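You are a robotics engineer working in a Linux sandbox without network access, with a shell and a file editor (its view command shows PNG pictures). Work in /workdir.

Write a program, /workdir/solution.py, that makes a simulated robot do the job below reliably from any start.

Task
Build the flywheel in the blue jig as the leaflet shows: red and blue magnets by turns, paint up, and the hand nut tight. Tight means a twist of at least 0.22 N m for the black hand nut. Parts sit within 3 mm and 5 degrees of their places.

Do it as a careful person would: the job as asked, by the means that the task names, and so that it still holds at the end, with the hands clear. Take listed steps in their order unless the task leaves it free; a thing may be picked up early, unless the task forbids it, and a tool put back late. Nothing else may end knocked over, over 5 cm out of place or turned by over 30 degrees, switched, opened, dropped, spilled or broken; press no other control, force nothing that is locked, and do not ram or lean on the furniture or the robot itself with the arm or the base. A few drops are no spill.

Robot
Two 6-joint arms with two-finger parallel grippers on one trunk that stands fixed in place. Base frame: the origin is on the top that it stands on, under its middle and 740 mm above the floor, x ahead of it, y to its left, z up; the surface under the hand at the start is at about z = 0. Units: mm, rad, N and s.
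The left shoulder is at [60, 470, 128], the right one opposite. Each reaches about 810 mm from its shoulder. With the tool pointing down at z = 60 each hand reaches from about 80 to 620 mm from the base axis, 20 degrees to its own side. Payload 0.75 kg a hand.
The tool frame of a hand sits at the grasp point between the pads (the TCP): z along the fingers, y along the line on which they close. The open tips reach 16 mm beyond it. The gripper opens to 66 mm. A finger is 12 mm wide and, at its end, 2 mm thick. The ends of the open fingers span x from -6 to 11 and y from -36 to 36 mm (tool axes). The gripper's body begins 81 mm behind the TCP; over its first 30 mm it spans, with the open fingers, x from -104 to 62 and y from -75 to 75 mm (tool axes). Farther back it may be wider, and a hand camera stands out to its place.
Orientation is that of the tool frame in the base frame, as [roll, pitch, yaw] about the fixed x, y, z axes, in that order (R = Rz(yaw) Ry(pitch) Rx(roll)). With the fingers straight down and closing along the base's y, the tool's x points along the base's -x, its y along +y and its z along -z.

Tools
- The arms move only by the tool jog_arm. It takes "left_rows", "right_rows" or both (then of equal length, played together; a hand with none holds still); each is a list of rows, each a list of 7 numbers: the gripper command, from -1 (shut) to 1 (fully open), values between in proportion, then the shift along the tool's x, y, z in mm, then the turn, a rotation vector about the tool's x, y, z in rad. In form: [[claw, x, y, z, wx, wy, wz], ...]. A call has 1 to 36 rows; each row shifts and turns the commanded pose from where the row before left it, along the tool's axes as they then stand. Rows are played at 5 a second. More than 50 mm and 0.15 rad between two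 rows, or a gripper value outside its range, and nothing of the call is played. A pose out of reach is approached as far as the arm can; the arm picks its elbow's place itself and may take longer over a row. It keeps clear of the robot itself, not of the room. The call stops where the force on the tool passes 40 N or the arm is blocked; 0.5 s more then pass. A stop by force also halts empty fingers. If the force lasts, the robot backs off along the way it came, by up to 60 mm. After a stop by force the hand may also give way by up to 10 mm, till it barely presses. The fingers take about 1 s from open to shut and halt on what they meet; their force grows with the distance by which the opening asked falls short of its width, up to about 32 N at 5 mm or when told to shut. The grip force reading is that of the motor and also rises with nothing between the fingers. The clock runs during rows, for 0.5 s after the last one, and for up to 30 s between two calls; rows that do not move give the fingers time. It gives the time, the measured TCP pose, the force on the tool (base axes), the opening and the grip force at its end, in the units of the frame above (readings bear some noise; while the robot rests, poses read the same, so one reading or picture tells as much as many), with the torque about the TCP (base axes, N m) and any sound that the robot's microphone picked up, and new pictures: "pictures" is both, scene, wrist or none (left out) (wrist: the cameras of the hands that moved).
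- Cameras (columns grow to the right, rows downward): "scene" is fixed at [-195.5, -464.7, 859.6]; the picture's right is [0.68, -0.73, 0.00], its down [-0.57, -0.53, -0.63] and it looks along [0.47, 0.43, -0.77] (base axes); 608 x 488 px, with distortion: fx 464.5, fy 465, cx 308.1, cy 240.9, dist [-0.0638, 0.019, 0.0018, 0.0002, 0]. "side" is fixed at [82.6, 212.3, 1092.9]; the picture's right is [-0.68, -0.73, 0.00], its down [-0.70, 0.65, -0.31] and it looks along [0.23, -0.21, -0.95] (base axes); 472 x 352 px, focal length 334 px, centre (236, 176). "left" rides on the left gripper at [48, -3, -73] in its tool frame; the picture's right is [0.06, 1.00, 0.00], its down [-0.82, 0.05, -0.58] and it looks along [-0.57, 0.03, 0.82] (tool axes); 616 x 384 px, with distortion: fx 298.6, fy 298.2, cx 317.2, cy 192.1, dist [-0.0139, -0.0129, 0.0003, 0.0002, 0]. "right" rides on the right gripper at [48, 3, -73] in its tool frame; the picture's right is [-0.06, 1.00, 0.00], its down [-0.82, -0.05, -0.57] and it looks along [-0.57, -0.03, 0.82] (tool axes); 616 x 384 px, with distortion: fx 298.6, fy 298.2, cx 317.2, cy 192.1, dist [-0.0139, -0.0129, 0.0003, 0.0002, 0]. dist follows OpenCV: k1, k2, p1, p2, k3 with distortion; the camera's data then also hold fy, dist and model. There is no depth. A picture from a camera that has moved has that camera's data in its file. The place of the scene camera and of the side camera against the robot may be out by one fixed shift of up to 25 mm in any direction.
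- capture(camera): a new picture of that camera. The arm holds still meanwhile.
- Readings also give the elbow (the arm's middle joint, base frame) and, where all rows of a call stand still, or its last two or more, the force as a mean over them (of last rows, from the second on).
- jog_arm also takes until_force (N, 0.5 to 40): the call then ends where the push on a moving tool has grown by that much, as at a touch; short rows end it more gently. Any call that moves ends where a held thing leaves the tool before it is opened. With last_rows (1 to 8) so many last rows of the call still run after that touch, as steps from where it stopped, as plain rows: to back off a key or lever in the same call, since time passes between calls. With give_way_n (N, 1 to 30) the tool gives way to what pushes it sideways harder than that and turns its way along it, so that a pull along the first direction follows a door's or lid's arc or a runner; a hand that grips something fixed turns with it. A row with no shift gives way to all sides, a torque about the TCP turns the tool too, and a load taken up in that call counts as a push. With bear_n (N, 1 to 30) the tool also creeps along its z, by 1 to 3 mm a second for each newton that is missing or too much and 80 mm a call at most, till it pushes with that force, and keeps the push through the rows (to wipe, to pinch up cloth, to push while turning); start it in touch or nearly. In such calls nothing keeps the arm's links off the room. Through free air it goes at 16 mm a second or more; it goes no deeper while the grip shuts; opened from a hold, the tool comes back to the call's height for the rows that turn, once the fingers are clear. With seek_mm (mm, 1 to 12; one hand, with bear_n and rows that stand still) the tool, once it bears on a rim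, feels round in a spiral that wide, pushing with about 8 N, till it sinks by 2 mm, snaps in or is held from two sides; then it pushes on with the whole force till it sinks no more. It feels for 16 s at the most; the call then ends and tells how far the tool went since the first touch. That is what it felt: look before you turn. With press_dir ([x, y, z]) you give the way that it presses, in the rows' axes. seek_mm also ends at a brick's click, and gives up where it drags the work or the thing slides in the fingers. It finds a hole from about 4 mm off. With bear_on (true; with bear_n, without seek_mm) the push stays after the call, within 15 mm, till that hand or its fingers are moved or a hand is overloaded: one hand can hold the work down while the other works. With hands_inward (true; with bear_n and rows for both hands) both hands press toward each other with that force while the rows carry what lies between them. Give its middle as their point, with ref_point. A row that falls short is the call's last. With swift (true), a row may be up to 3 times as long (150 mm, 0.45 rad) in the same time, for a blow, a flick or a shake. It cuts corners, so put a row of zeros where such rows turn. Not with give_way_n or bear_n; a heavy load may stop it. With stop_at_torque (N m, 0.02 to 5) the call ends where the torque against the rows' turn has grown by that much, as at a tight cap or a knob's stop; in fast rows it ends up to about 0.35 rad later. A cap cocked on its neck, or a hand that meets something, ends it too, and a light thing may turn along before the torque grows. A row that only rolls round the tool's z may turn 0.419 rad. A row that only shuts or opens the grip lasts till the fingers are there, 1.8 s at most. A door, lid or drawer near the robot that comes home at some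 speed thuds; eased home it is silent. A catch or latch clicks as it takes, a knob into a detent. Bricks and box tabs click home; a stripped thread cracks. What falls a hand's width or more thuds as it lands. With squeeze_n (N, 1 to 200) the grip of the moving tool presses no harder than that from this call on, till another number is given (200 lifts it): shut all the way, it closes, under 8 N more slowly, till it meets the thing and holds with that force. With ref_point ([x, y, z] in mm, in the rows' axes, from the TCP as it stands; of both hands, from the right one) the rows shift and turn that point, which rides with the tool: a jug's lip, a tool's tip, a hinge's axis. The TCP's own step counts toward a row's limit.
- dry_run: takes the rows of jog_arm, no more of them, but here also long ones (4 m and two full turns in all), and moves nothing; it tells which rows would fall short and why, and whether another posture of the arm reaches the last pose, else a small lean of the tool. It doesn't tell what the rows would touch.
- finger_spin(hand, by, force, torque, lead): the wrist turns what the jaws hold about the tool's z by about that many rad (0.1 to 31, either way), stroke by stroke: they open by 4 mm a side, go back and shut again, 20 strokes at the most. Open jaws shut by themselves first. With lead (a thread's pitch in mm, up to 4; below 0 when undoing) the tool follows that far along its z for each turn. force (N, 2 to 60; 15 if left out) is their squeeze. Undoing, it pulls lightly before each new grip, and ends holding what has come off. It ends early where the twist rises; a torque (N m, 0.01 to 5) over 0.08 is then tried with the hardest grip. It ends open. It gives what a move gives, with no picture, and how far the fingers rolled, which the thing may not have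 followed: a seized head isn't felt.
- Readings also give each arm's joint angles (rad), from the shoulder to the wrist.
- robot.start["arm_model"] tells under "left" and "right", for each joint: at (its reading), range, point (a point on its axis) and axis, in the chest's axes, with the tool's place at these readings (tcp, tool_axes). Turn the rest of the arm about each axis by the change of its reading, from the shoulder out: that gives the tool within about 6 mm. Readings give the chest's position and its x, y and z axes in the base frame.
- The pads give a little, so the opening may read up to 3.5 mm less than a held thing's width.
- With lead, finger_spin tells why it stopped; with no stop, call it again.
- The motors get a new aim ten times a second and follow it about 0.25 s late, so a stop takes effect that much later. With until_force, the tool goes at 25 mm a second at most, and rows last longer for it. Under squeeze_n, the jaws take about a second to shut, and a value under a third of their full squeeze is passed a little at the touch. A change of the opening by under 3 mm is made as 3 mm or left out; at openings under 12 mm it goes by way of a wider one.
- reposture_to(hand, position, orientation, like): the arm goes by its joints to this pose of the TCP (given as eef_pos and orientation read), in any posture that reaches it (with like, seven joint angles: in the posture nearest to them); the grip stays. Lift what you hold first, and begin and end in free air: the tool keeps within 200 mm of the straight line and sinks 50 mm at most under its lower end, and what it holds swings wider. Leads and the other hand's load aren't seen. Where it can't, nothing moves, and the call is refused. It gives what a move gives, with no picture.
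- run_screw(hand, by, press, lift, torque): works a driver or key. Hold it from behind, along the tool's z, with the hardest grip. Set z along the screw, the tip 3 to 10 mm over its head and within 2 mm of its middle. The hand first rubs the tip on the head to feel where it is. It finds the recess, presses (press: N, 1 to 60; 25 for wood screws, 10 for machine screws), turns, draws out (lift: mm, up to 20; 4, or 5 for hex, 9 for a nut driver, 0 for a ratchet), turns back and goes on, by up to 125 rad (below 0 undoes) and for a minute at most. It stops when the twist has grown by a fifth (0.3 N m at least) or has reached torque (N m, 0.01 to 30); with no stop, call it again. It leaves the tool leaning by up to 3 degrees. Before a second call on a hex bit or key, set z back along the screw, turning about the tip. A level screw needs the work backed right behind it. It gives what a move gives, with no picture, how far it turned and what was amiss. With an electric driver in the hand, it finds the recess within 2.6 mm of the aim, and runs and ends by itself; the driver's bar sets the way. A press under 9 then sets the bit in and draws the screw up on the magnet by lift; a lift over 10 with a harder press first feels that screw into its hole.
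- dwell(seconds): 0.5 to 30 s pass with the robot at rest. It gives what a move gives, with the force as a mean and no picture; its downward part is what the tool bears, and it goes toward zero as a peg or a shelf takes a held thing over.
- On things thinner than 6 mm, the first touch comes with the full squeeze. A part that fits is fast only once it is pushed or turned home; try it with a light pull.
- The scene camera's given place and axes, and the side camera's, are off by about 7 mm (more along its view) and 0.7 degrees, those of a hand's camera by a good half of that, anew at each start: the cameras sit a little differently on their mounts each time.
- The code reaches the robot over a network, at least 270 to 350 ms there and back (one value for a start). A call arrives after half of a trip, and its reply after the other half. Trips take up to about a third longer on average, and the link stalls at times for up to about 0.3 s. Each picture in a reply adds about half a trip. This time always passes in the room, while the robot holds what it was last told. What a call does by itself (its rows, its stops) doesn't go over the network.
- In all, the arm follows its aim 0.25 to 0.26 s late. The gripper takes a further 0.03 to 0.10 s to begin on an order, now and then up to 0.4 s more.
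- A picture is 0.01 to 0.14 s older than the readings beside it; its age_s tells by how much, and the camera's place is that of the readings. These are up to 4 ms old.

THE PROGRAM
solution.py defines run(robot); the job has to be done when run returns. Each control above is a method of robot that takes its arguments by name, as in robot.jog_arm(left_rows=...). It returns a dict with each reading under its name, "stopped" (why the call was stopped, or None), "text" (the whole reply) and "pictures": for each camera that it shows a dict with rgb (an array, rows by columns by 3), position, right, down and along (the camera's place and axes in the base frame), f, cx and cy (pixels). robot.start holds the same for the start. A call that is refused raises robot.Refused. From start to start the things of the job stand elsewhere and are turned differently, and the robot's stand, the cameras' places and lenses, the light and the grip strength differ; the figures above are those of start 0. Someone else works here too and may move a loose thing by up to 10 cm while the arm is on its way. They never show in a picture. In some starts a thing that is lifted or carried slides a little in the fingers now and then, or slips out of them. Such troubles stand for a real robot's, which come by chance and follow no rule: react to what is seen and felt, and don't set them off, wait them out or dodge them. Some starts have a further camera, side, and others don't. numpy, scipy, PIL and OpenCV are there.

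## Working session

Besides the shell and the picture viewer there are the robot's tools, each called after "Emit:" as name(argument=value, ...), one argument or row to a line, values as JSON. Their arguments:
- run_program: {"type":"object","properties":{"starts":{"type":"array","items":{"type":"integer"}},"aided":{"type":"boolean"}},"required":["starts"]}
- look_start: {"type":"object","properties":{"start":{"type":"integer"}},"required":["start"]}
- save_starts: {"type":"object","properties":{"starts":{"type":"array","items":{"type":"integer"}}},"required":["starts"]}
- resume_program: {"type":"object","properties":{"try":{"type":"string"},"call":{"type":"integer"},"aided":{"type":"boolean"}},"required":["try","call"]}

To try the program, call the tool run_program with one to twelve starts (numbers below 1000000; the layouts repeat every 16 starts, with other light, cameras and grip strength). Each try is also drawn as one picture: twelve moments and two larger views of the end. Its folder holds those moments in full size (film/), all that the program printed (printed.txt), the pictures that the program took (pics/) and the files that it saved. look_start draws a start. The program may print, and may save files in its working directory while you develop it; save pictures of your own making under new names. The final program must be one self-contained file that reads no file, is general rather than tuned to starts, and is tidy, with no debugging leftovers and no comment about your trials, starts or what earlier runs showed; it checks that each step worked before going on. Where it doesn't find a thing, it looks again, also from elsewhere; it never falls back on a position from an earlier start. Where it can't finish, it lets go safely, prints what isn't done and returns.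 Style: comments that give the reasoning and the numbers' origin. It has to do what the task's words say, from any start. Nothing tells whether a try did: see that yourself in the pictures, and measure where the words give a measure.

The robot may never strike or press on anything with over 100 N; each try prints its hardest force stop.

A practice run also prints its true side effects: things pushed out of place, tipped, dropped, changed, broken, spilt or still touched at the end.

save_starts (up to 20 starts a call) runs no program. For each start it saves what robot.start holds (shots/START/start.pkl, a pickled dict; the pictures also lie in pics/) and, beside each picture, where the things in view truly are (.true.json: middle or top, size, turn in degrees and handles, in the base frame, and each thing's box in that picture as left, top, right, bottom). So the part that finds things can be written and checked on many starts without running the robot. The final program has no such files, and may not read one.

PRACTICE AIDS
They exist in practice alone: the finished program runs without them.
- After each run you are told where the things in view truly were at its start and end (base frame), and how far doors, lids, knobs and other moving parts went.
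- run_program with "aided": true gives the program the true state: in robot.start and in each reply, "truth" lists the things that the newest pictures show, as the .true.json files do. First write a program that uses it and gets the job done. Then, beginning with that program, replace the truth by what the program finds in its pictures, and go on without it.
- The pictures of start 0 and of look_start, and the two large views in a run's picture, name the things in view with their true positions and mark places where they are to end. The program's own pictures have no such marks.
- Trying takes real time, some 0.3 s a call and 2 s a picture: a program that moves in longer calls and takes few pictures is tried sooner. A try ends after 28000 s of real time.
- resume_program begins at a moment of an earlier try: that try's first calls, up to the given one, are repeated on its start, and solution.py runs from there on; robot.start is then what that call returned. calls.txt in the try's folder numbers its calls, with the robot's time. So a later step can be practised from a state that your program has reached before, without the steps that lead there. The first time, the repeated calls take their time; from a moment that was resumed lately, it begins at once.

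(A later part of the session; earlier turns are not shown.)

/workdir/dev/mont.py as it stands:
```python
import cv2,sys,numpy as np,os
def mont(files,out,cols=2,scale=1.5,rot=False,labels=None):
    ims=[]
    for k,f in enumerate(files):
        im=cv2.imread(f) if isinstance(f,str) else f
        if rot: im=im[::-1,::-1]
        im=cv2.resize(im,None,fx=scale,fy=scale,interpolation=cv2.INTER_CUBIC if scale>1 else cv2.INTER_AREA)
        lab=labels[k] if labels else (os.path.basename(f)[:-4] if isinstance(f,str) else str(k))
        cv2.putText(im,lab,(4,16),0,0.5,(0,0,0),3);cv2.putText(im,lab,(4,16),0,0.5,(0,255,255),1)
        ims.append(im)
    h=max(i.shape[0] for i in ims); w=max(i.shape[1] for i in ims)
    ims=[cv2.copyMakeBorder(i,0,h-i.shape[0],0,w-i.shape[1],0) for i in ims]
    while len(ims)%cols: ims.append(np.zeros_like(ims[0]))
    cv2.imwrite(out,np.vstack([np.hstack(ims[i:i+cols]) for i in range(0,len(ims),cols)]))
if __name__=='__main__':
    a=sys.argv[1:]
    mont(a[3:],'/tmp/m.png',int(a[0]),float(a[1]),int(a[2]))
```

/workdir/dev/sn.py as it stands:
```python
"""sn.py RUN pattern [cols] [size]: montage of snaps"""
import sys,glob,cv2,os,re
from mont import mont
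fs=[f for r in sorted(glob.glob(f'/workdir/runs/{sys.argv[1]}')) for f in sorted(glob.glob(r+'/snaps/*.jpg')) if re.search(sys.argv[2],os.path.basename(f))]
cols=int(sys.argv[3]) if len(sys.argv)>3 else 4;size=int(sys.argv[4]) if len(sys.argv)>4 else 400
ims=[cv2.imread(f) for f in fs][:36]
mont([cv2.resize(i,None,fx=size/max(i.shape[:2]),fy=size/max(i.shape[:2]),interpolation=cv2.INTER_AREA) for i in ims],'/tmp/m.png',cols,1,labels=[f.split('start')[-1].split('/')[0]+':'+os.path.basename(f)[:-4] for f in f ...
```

```bash
cd /workdir/dev; export OMP_NUM_THREADS=1; awk '$1>=150 && $1<=262' ../runs/025_start207/out.txt | grep -E "truth (magnet cage|red magnet \[[23][0-9][0-9].0, [0-9])|guide" | cut -c1-120 | head -50;  awk '$1>=155 && $1<=171' ../runs/025_start207/out.txt | grep -v " ~ " | grep -E "check|guide|over|deliver" | cut -c1-170; python3 sn.py 025_start207 '^0(16[0-9]_check_cage|17[34]_guide|180_check_red|187_check_red|196_guide|21[078]_check_red|234_guide|235_guide)' 4 460
```

```text
152 515 ~       truth magnet cage [282.0, 465.0, 13.0] yaw 97.0 tilt 0
153 517 ~       truth magnet cage [281.0, 466.0, 40.0] yaw 97.0 tilt 0
154 523 ~       truth magnet cage [270.0, 58.0, 92.0] yaw 39.0 tilt 0
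154 523    guide 0.60 0.43 [0.2 -0.5 0.1|0.0 -0.0 0.0]
155 526 ~       truth magnet cage [270.0, 59.0, 82.0] yaw 39.0 tilt 0
155 526    guide 0.61 0.43 [0.2 -0.5 0.1|-0.0 -0.0 -0.2]
156 528 ~       truth magnet cage [270.0, 59.0, 74.0] yaw 39.0 tilt 1
157 531 ~       truth magnet cage [270.0, 58.0, 82.0] yaw 39.0 tilt 0
157 531    guide 0.59 0.42 [0.3 -0.5 0.1|-0.0 -0.0 -0.3]
158 534 ~       truth magnet cage [270.0, 59.0, 73.0] yaw 40.0 tilt 1
159 536 ~       truth magnet cage [270.0, 59.0, 81.0] yaw 39.0 tilt 1
159 536    guide 0.60 0.42 [0.4 -0.5 0.3|-0.0 -0.0 0.5]
160 538 ~       truth magnet cage [270.0, 59.0, 72.0] yaw 39.0 tilt 0
161 541 ~       truth magnet cage [270.0, 59.0, 55.0] yaw 39.0 tilt 0
163 544 ~       truth magnet cage [270.0, 59.0, 47.0] yaw 38.0 tilt 0
173 576 ~       truth red magnet [272.0, 12.0, 88.0] yaw -89.0 tilt 0
173 576    guide 0.67 0.38 [-0.2 0.0 0.2|0.0 -0.0 -5.7]
174 578 ~       truth red magnet [265.0, 14.0, 79.0] yaw -96.0 tilt 0
174 578    guide 0.67 0.37 [-0.3 -0.1 0.3|-0.0 0.0 -5.6]
175 581 ~       truth magnet cage [270.0, 60.0, 47.0] yaw 39.0 tilt 0
175 581 ~       truth red magnet [266.0, 12.0, 68.0] yaw -96.0 tilt 0
176 584 ~       truth red magnet [270.0, 14.0, 61.0] yaw -90.0 tilt 0
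177 586 ~       truth red magnet [270.0, 13.0, 61.0] yaw -90.0 tilt 0
178 587 ~       truth red magnet [270.0, 13.0, 48.0] yaw -90.0 tilt 0
185 603 ~       truth red magnet [270.0, 14.0, 48.0] yaw -90.0 tilt 0
196 641 ~       truth red magnet [318.0, 55.0, 89.0] yaw -6.0 tilt 0
196 641    guide 0.65 0.49 [0.3 0.3 0.2|0.0 -0.0 0.4]
197 644 ~       truth red magnet [317.0, 61.0, 87.0] yaw 1.0 tilt 0
197 644    guide 0.64 0.49 [0.4 0.4 0.2|0.0 -0.0 0.5]
198 646 ~       truth red magnet [318.0, 63.0, 76.0] yaw 0.0 tilt 1
199 648 ~       truth red magnet [319.0, 62.0, 84.0] yaw 0.0 tilt 0
199 648    guide 0.67 0.51 [0.4 0.5 0.2|0.0 -0.0 0.4]
200 651 ~       truth red magnet [317.0, 62.0, 72.0] yaw 1.0 tilt 1
201 653 ~       truth magnet cage [271.0, 60.0, 47.0] yaw 45.0 tilt 0
201 653 ~       truth red magnet [317.0, 63.0, 72.0] yaw 1.0 tilt 2
201 653 ~       truth red magnet [271.0, 14.0, 48.0] yaw -89.0 tilt 0
203 657 ~       truth red magnet [316.0, 61.0, 86.0] yaw 0.0 tilt 1
203 657    guide 0.64 0.50 [0.5 0.5 0.3|-0.0 0.0 0.6]
204 660 ~       truth red magnet [317.0, 62.0, 70.0] yaw 1.0 tilt 0
205 661 ~       truth magnet cage [270.0, 61.0, 47.0] yaw 47.0 tilt 0
205 661 ~       truth red magnet [317.0, 62.0, 60.0] yaw 1.0 tilt 0
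205 661 ~       truth red magnet [272.0, 14.0, 48.0] yaw -88.0 tilt 0
206 663 ~       truth red magnet [317.0, 62.0, 59.0] yaw 1.0 tilt 0
207 664 ~       truth red magnet [317.0, 63.0, 48.0] yaw 2.0 tilt 0
234 753 ~       truth red magnet [272.0, 12.0, 89.0] yaw -90.0 tilt 0
234 753    guide 0.75 0.40 [0.2 0.6 0.3|-0.0 -0.0 0.5]
235 756 ~       truth red magnet [272.0, 14.0, 81.0] yaw -89.0 tilt 0
235 756    guide 0.76 0.37 [0.2 0.7 0.2|-0.0 0.0 0.5]
236 758 ~       truth red magnet [271.0, 14.0, 72.0] yaw -89.0 tilt 0
237 760 ~       truth red magnet [272.0, 16.0, 72.0] yaw -89.0 tilt 0
155 526    guide 0.61 0.43 [0.2 -0.5 0.1|-0.0 -0.0 -0.2]
155 526    over [-0.8 -0.1 36.8|-0.0 -0.2 0.2]
157 531    guide 0.59 0.42 [0.3 -0.5 0.1|-0.0 -0.0 -0.3]
157 531    over [-0.3 -0.6 36.4|0.1 -0.4 0.1]
159 536    guide 0.60 0.42 [0.4 -0.5 0.3|-0.0 -0.0 0.5]
159 536    over [-0.9 0.2 35.2|-0.1 0.2 -0.3]
165 549    check seated 0.26 = 0.47 0.56, 1.00 [-0.1 0.2 -0.1|0.1 -0.2 1.2] proud 0.26 = 0.46 0.57 [-0.3 -0.1 1.3|-1.1 0.1 -0.3]
11
```

View /tmp/m.png

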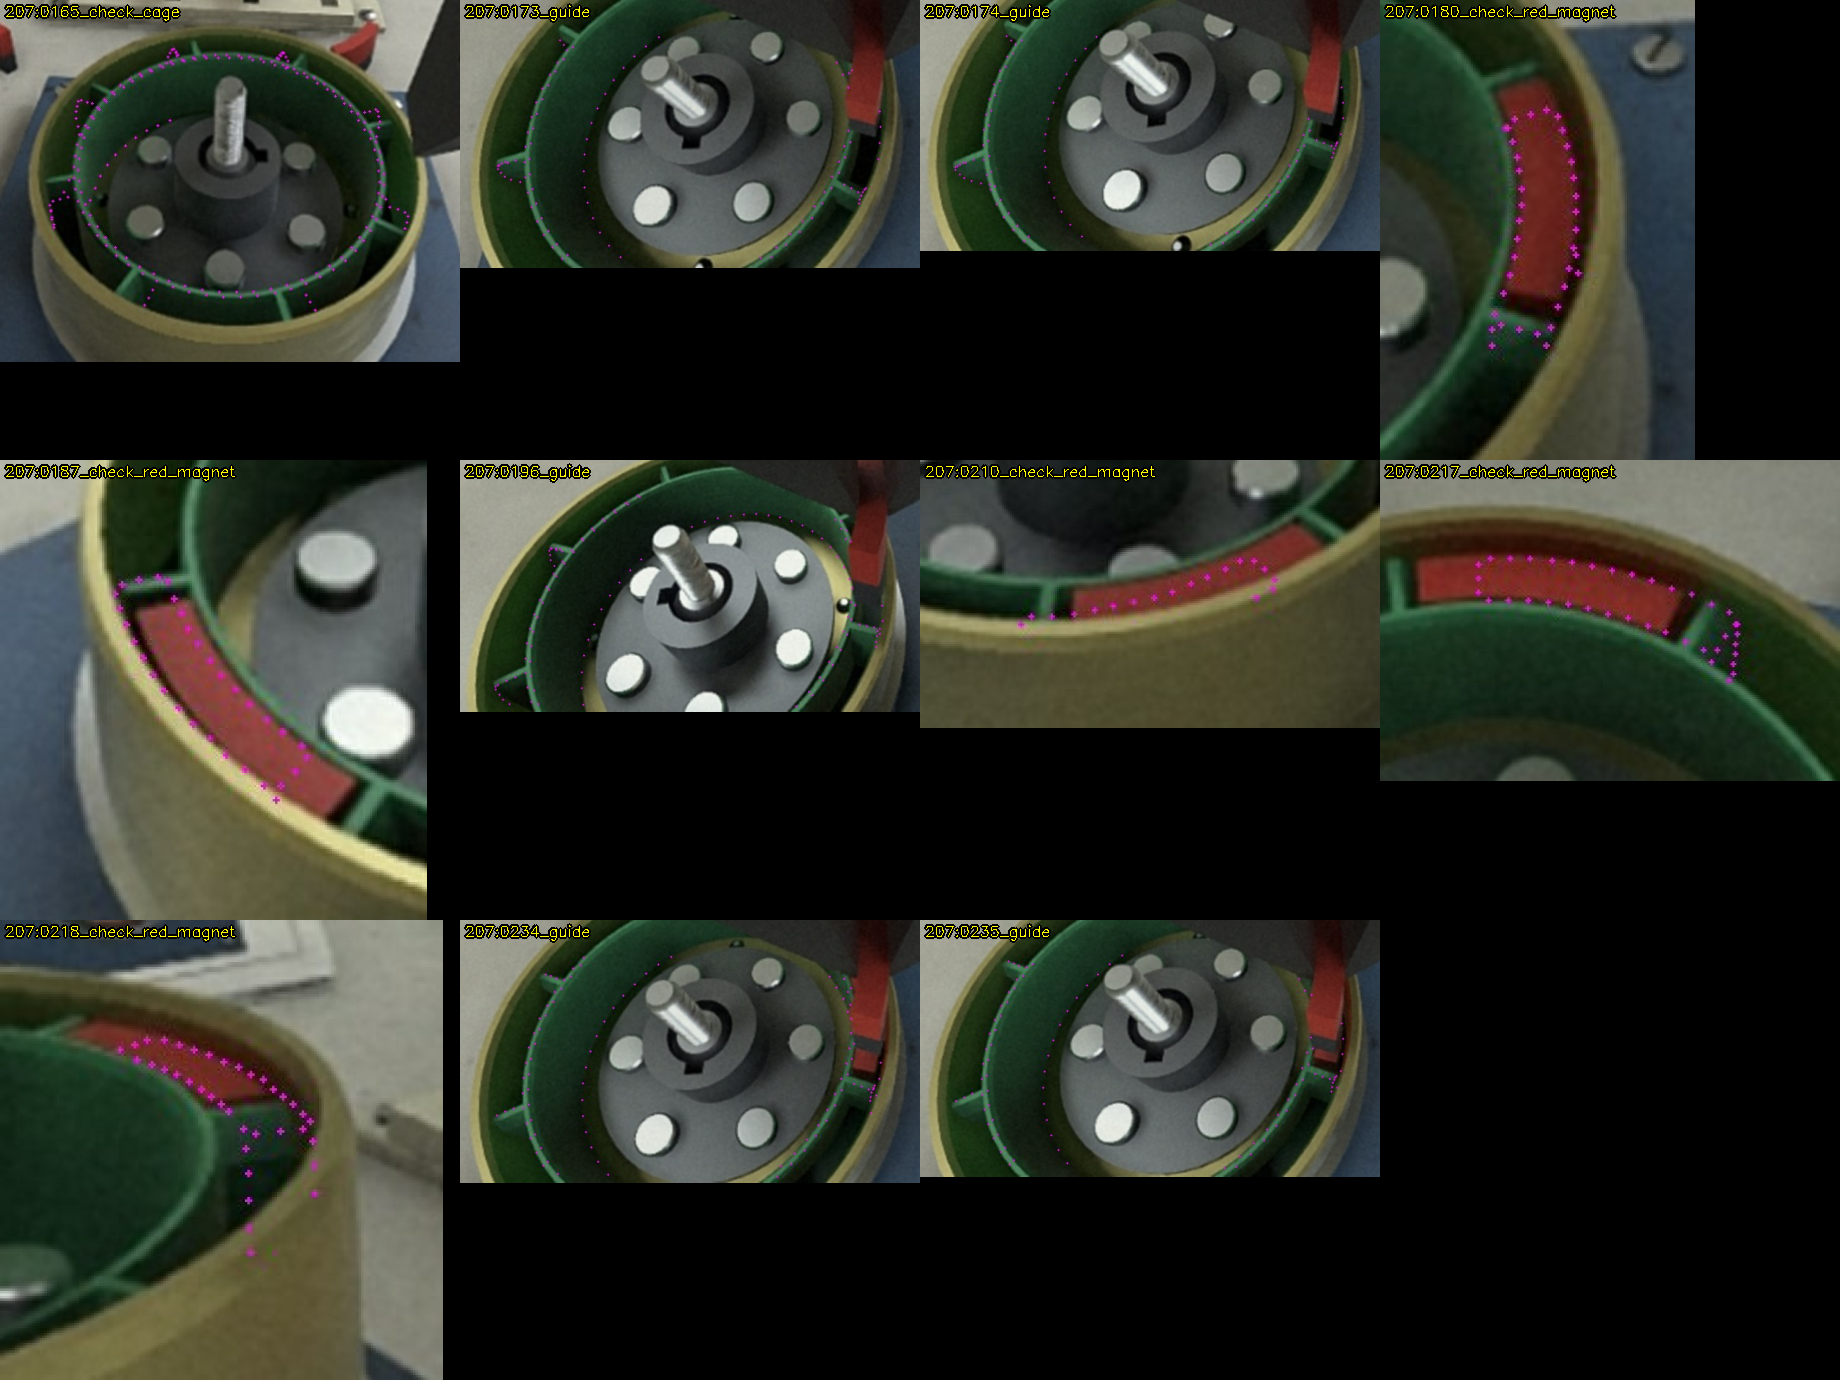

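```bash
cd /workdir/dev; export OMP_NUM_THREADS=1; awk '$1>=345 && $1<=394' ../runs/025_start194/out.txt | grep -E "truth (magnet cage|blue magnet \[3[45][0-9].0, -1)|guide|depth|over |sink|check|pressed|deliver|TAKE|TROUBLE" | cut -c1-180 | head -80; python3 sn.py 025_start194 '^0(3[5-9][0-9]_check|35[0-3]_guide)' 4 460
```

```text
353 1172    deliver ('cost 0.2', '(-34.2 -34.2 35.5 t0.0 h-135.0)')
354 1178    guide 0.70 0.59 [-0.1 0.5 0.2|-0.0 0.0 0.9]
354 1178    over [-0.7 -0.8 43.8|-0.1 0.0 1.2]
355 1180    guide 0.71 0.56 [-0.1 0.4 0.1|-0.0 0.0 1.0]
355 1180    over [-0.1 -0.0 36.2|0.1 -0.3 -0.2]
356 1182    depth 24.1 [-1.6 0.5 24.0|0.3 -0.0 0.1]
357 1184    sink to 15.5
357 1184    depth 15.9 [-0.3 0.6 15.9|0.1 -0.0 -0.2]
361 1192    check seated 0.27 = 0.48 0.57, 1.00 [0.5 -1.0 0.4|0.1 -0.0 2.8] proud 0.26 = 0.44 0.59 [-1.4 0.0 2.8|-0.3 1.3 2.8]
366 1208    deliver ('cost 1.1', '(34.2 34.2 35.5 t0.0 h45.0)')
367 1213 ~       truth blue magnet [354.0, -156.0, 93.0] yaw 46.0 tilt 1
367 1213    guide 0.67 0.55 [0.1 0.5 -0.1|0.0 -0.0 0.9]
367 1213    over [0.3 1.5 43.3|0.4 -0.3 1.1]
368 1216 ~       truth blue magnet [356.0, -156.0, 85.0] yaw 45.0 tilt 1
368 1216    guide 0.71 0.51 [0.1 0.5 -0.0|0.0 -0.0 0.9]
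368 1216    over [-7.6 10.2 40.2|27.0 28.9 -0.9]
368 1216 TROUBLE the blue magnet won't go in
369 1218 ~       truth blue magnet [355.0, -156.0, 85.0] yaw 45.0 tilt 1
370 1219 ~       truth blue magnet [355.0, -158.0, 116.0] yaw 45.0 tilt 1
371 1220 ~       truth blue magnet [355.0, -158.0, 117.0] yaw 45.0 tilt 1
371 1220    deliver ('cost 5.8', '(34.2 34.2 35.5 t0.0 h45.0)')
372 1226 ~       truth blue magnet [356.0, -158.0, 92.0] yaw 48.0 tilt 39
372 1226    guide 0.63 0.46 [0.3 0.5 0.0|-0.0 -0.0 0.6]
372 1226    over [-0.7 1.8 40.7|0.2 -0.1 1.7]
373 1228 ~       truth blue magnet [355.0, -160.0, 86.0] yaw 46.0 tilt 39
373 1228    guide 0.68 0.48 [0.3 0.5 0.0|0.0 -0.0 0.6]
373 1228    over [-1.4 0.1 34.6|0.8 -0.2 0.2]
374 1230 ~       truth blue magnet [357.0, -159.0, 77.0] yaw 46.0 tilt 39
374 1230    depth 25.6 [0.1 -0.0 25.6|-0.0 0.1 -0.0]
375 1232 ~       truth blue magnet [357.0, -159.0, 73.0] yaw 45.0 tilt 39
375 1232    sink to 18.0
375 1232    depth 21.7 [0.1 0.9 21.7|0.1 -0.3 -0.5]
376 1234 ~       truth blue magnet [356.0, -159.0, 72.0] yaw 44.0 tilt 39
376 1234    sink to 18.0
376 1234    depth 20.2 [-0.1 1.0 20.1|-0.0 -0.0 -1.4]
378 1237 ~       truth blue magnet [355.0, -158.0, 61.0] yaw 44.0 tilt 47
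380 1245    check seated 0.03 = 0.19 0.18, 1.00 [-0.2 0.6 -0.0|0.0 -0.0 -1.5] proud 0.09 = 0.25 0.35 [1.5 0.7 6.7|0.5 0.9 1.0]
382 1251 ~       truth blue magnet [355.0, -158.0, 61.0] yaw 44.0 tilt 50
383 1253 ~       truth blue magnet [352.0, -155.0, 53.0] yaw 48.0 tilt 87
383 1253    pressed to 3.7 of 1.7
384 1254 ~       truth blue magnet [352.0, -155.0, 52.0] yaw 48.0 tilt 88
384 1254    pressed to 2.8 of -1.3
385 1256 ~       truth blue magnet [352.0, -155.0, 52.0] yaw 48.0 tilt 90
386 1262    check seated 0.03 = 0.20 0.15, 1.00 [-0.1 0.6 -0.2|0.0 -0.0 1.8] proud 0.11 = 0.24 0.47 [0.1 -0.8 7.2|-0.6 -0.5 -0.8]
389 1272    pressed to 3.8 of 2.2
390 1273    pressed to 2.7 of -1.2
393 1286    check seated 0.02 = 0.09 0.25, 1.00 [0.4 0.4 0.2|0.0 0.0 0.2] proud 0.15 = 0.25 0.61 [0.3 0.1 2.7|-0.5 0.3 0.5]
393 1286 TAKE OUT blue magnet
8
```

View /tmp/m.png

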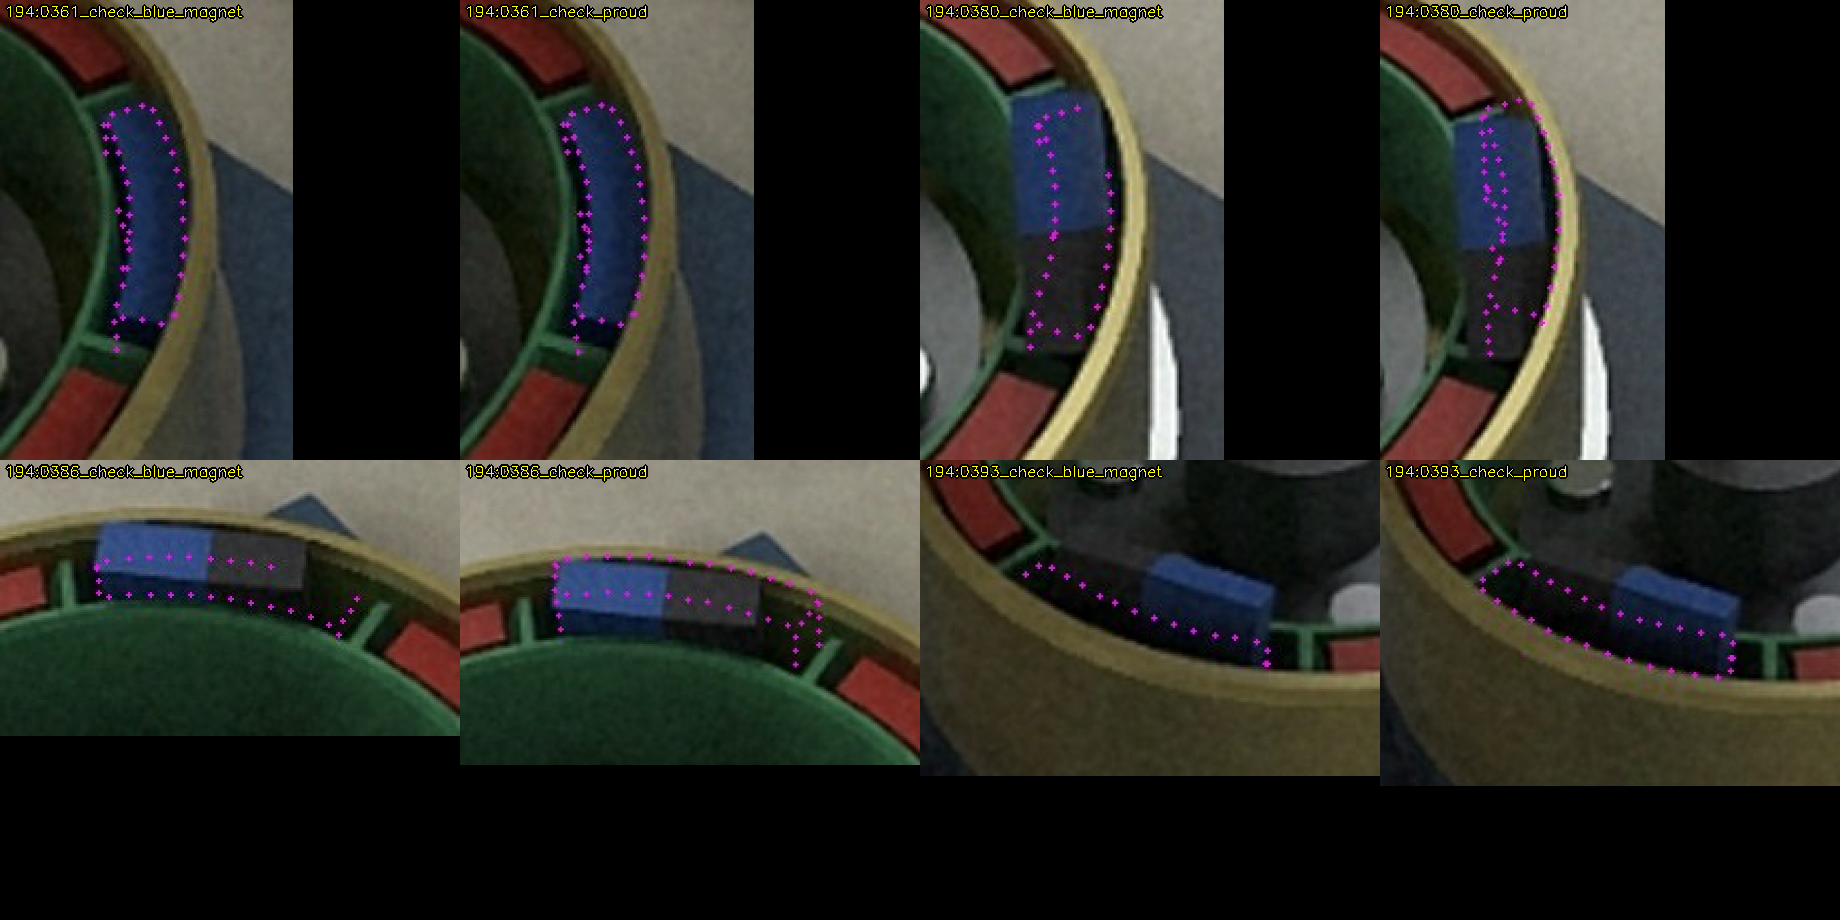

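```bash
cd /workdir; wc -l src/*; cat dev/hooks.py; cat build.py
```

```text
   196 src/a_geometry.py
   300 src/b_shapes.py
   315 src/c_vision.py
   127 src/d_calibration.py
   237 src/e_arms.py
   192 src/f_parts.py
   312 src/g_bench.py
   294 src/h_planner.py
   805 src/i_job.py
  2778 total
# development hooks, appended to the program by build.py
import os, sys, time, pickle, traceback
np.set_printoptions(precision=2, suppress=True, linewidth=200)
_D = dict(t=0., n=0, out=None, snaps=[], truth={}, replay=False, calls=0)
def pose_text(p):
    p = np.asarray(p)
    if p.shape == (4, 4): return "(%.1f %.1f %.1f t%.1f h%.1f)" % (*p[:3, 3], tilt(p) / DEG, heading(p) / DEG)
    return "[%.1f %.1f %.1f|%.1f %.1f %.1f]" % (*p[:3], *p[3:] / DEG)
def log(*a, level=1):
    if _D['out']: print(("%d %.0f" % (_D['calls'], _D['t'])) + (" ~" if level > 1 else ""), *a, file=_D['out'], flush=True)
def snap(tag, sighting, pose):
    if not _D['out'] or _D.get('nosnap'): return
    pic = sighting.picture; k = 2
    im = cv2.resize(pic.rgb[..., ::-1], None, fx=k, fy=k, interpolation=cv2.INTER_CUBIC)
    if pose is not None:
        uv = sighting.drawn(pose, sighting.edges(pose))[0]; uv = (uv[sighting.usable(uv)] + .5) * k - .5
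        for u in uv: cv2.circle(im, (int(round(u[0])), int(round(u[1]))), 1, (255, 0, 255), -1)
        if len(uv):
            x0, y0 = np.maximum(uv.min(0) - 50, 0).astype(int); x1, y1 = (uv.max(0) + 50).astype(int); im = im[y0:y1, x0:x1]
    os.makedirs(_D['dir'] + '/snaps', exist_ok=True)
    cv2.imwrite(_D['dir'] + '/snaps/%04d_%s.jpg' % (_D['calls'], tag.replace(' ', '_')), im[::-1, ::-1], [cv2.IMWRITE_JPEG_QUALITY, 88])
def log_parts(job):
    for p in job.bench.loose: log("  part", p.kind.name, "%.2f" % p.likeness, pose_text(p.pose))
class _Wrap:
    def __init__(s, robot):
        s.robot, s.start, s.Refused = robot, robot.start, robot.Refused
        s.f = None if _D['replay'] else open('replies.pkl', 'wb')
        if s.f: pickle.dump(('start', {}, robot.start), s.f)
    def __getattr__(s, name):
        def call(**kw):
            r = getattr(s.robot, name)(**kw); _D['calls'] += 1; _D['t'] = r.get('time_s', _D['t'])
            if s.f: pickle.dump((name, kw, r), s.f); s.f.flush()
            for t in r.get('truth') or []:
                key = (t['name'], *t['centre'], t.get('tilt'))
                if key not in _D['truth'] and _D['calls'] > 45: log("      truth", t['name'], t['centre'], 'yaw', t.get('yaw'), 'tilt', t.get('tilt'), level=2)
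                _D['truth'][key] = 1
            return r
        return call
def dev_wrap(robot):
    if not _D['replay']: _D['out'] = open('out.txt', 'w'); _D['dir'] = '.'
    _D['c0'] = time.process_time()
    return _Wrap(robot)
def dev_end(job):
    log("END cpu %.0f" % (time.process_time() - _D['c0']))
    import resource
    print("t", _D['t'], "cpu %.0f" % (time.process_time() - _D['c0']), "MB", resource.getrusage(resource.RUSAGE_SELF).ru_maxrss // 1024)
def _state(job):
    c, b = job.rig.calibration, job.bench
    def part(p):
        d = dict(p.__dict__); d['kind'] = p.kind.name; d['hold'] = p.hold and p.kind.holds.index(p.hold); return d
    return dict(calls=_D['calls'], cal=dict(c.__dict__), arms={h: dict(a.__dict__) for h, a in job.rig.arms.items()},
                fixtures=list(b.fixtures), leaflet=b.leaflet, lists={k: [part(p) for p in v] for k, v in b.__dict__.items() if isinstance(v, list)},
                doubtful={k: [part(p) for p in v] for k, v in b.doubtful.items()}, held=job.held and part(job.held), gripped=job.gripped and dict(job.gripped.__dict__),
                job={k: v for k, v in job.__dict__.items() if k not in ('robot', 'rig', 'bench', 'planner', 'held', 'gripped')})
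def dev_checkpoint(job, troubled):
    if _D['t'] > DEV_LIMITS.get('time', 1e9): raise Defeat('dev: time')
    if troubled or _D['replay']: return
    os.makedirs('ck', exist_ok=True)
    try: pickle.dump(_state(job), open('ck/%04d.pkl' % _D['calls'], 'wb'))
    except Exception as e: log('no checkpoint', e)
def dev_load(job, s):
    def part(d):
        k = KINDS[d['kind']]; p = Part(k, None); p.__dict__.update(d); p.kind = k; p.hold = None if d['hold'] is None else k.holds[d['hold']]; return p
    job.rig.calibration.__dict__.update(s['cal']); _D['calls'] = s['calls']
    for h, a in job.rig.arms.items(): a.__dict__.update(s['arms'][h])
    job.bench.fixtures = {n: {'jig': JIG, 'magnet rack': MAGNET_RACK, 'rivet rack': RIVET_RACK}[n] for n in s['fixtures']}
    job.bench.leaflet = s['leaflet']
    for k, v in s['lists'].items(): setattr(job.bench, k, [part(d) for d in v])
    job.bench.doubtful.update({k: [part(d) for d in v] for k, v in s.get('doubtful', {}).items()})
    job.held = s['held'] and part(s['held']); job.__dict__.update(s['job'])
    if s.get('gripped'): job.gripped = Fit(None); job.gripped.__dict__.update(s['gripped'])
def dev_resume(job):
    if 'state' in _D: s = _D['state']
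    elif 'resume' in _D:
        import base64, zlib
        s = pickle.loads(zlib.decompress(base64.b64decode(_D['resume'])))
    else: return False
    dev_load(job, s); return True
def dev_trouble(trouble):
    log("TROUBLE", trouble); _D['troubles'] = _D.get('troubles', 0) + 1
    if _D['troubles'] > DEV_LIMITS.get('troubles', 12): raise Defeat("dev: too many troubles")
if DEV_LIMITS.get('drops'):
    # practice for slips: the fingers are opened on the way, unknown to the job
    import random
    _travel, _dropped = Worker.travel, {}
    def _dropping(self, goal, opening=None, look=False):
        if 'rnd' not in _D: _D['rnd'] = random.Random(int(abs(self.robot.start['right_eef_pos'][0]) * 1000) + DEV_LIMITS['drops'])
        rnd, held = _D['rnd'], self.held
        n = held and _dropped.get(held.kind.name, 0)
        if not held or not DEV_LIMITS.get('drops') or rnd.random() > (.8, .2, 0)[min(n, 2)] or norm((goal - self.tool())[:2, 3]) < 60: return _travel(self, goal, opening, look)
        _dropped[held.kind.name] = n + 1
        arm = self.arm; sent = arm.sent
        steps = arm.steps(self.planner.route(self.hand, self.tool(), goal, swept_points(arm.opening, held)), LADEN)
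        k = min(len(steps), max(4, int(rnd.uniform(.2, 1) * len(steps))))
        for step in steps[:k]: sent = sent @ nudged(np.eye(4), step)
        rows = np.c_[np.full(k, -1.), steps[:k]][-36:]; rows[-2:, 0] = 2 * (held.hold.width + 9) / FULL_OPENING - 1
        if k > 36: return _travel(self, goal, opening, look)
        arm.sent = sent
        self.rig.take_in(self.hand, self.robot.jog_arm(**{self.hand + '_rows': rows.tolist()}))
        log("DROP", held.kind.name, "row %d of %d" % (k, len(steps)), pose_text(self.tool() @ held.pose))
        raise Trouble("dev: dropped")
    Worker.travel = _dropping
"""python3 build.py [final] [name=count ...] [resume=RUN:CALL]"""
import glob,sys,re
src=''.join(open(f).read() for f in sorted(glob.glob('/workdir/src/[a-z]_*.py')))
L=src.splitlines(True)
if 'final' in sys.argv:
    src=''.join(l.replace('  #FINAL','') for l in L if not l.rstrip().endswith('#DEV'))
else:
    src=''.join(l for l in L if not l.rstrip().endswith('#FINAL'))
    opt=dict(a.split('=') for a in sys.argv[1:] if '=' in a);res=opt.pop('resume',None);extra=opt.pop('extra',None)
    lim={k.replace('_',' '):int(v) for k,v in opt.items()}
    src+='\n\nDEV_LIMITS=%r\n'%lim+open('/workdir/dev/hooks.py').read()
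    if extra: src+='\n'+open('/workdir/dev/'+extra).read()
    if res:
        import base64,zlib
        run,call=res.split(':');f=glob.glob(f'/workdir/runs/{run}*/ck/{int(call):04d}.pkl')[0]
        src+='\n_D["resume"]=%r\n'%base64.b64encode(zlib.compress(open(f,'rb').read())).decode()
compile(src,'solution.py','exec')
open('/workdir/solution.py','w').write(src);print(len(src.splitlines()),'lines')
```

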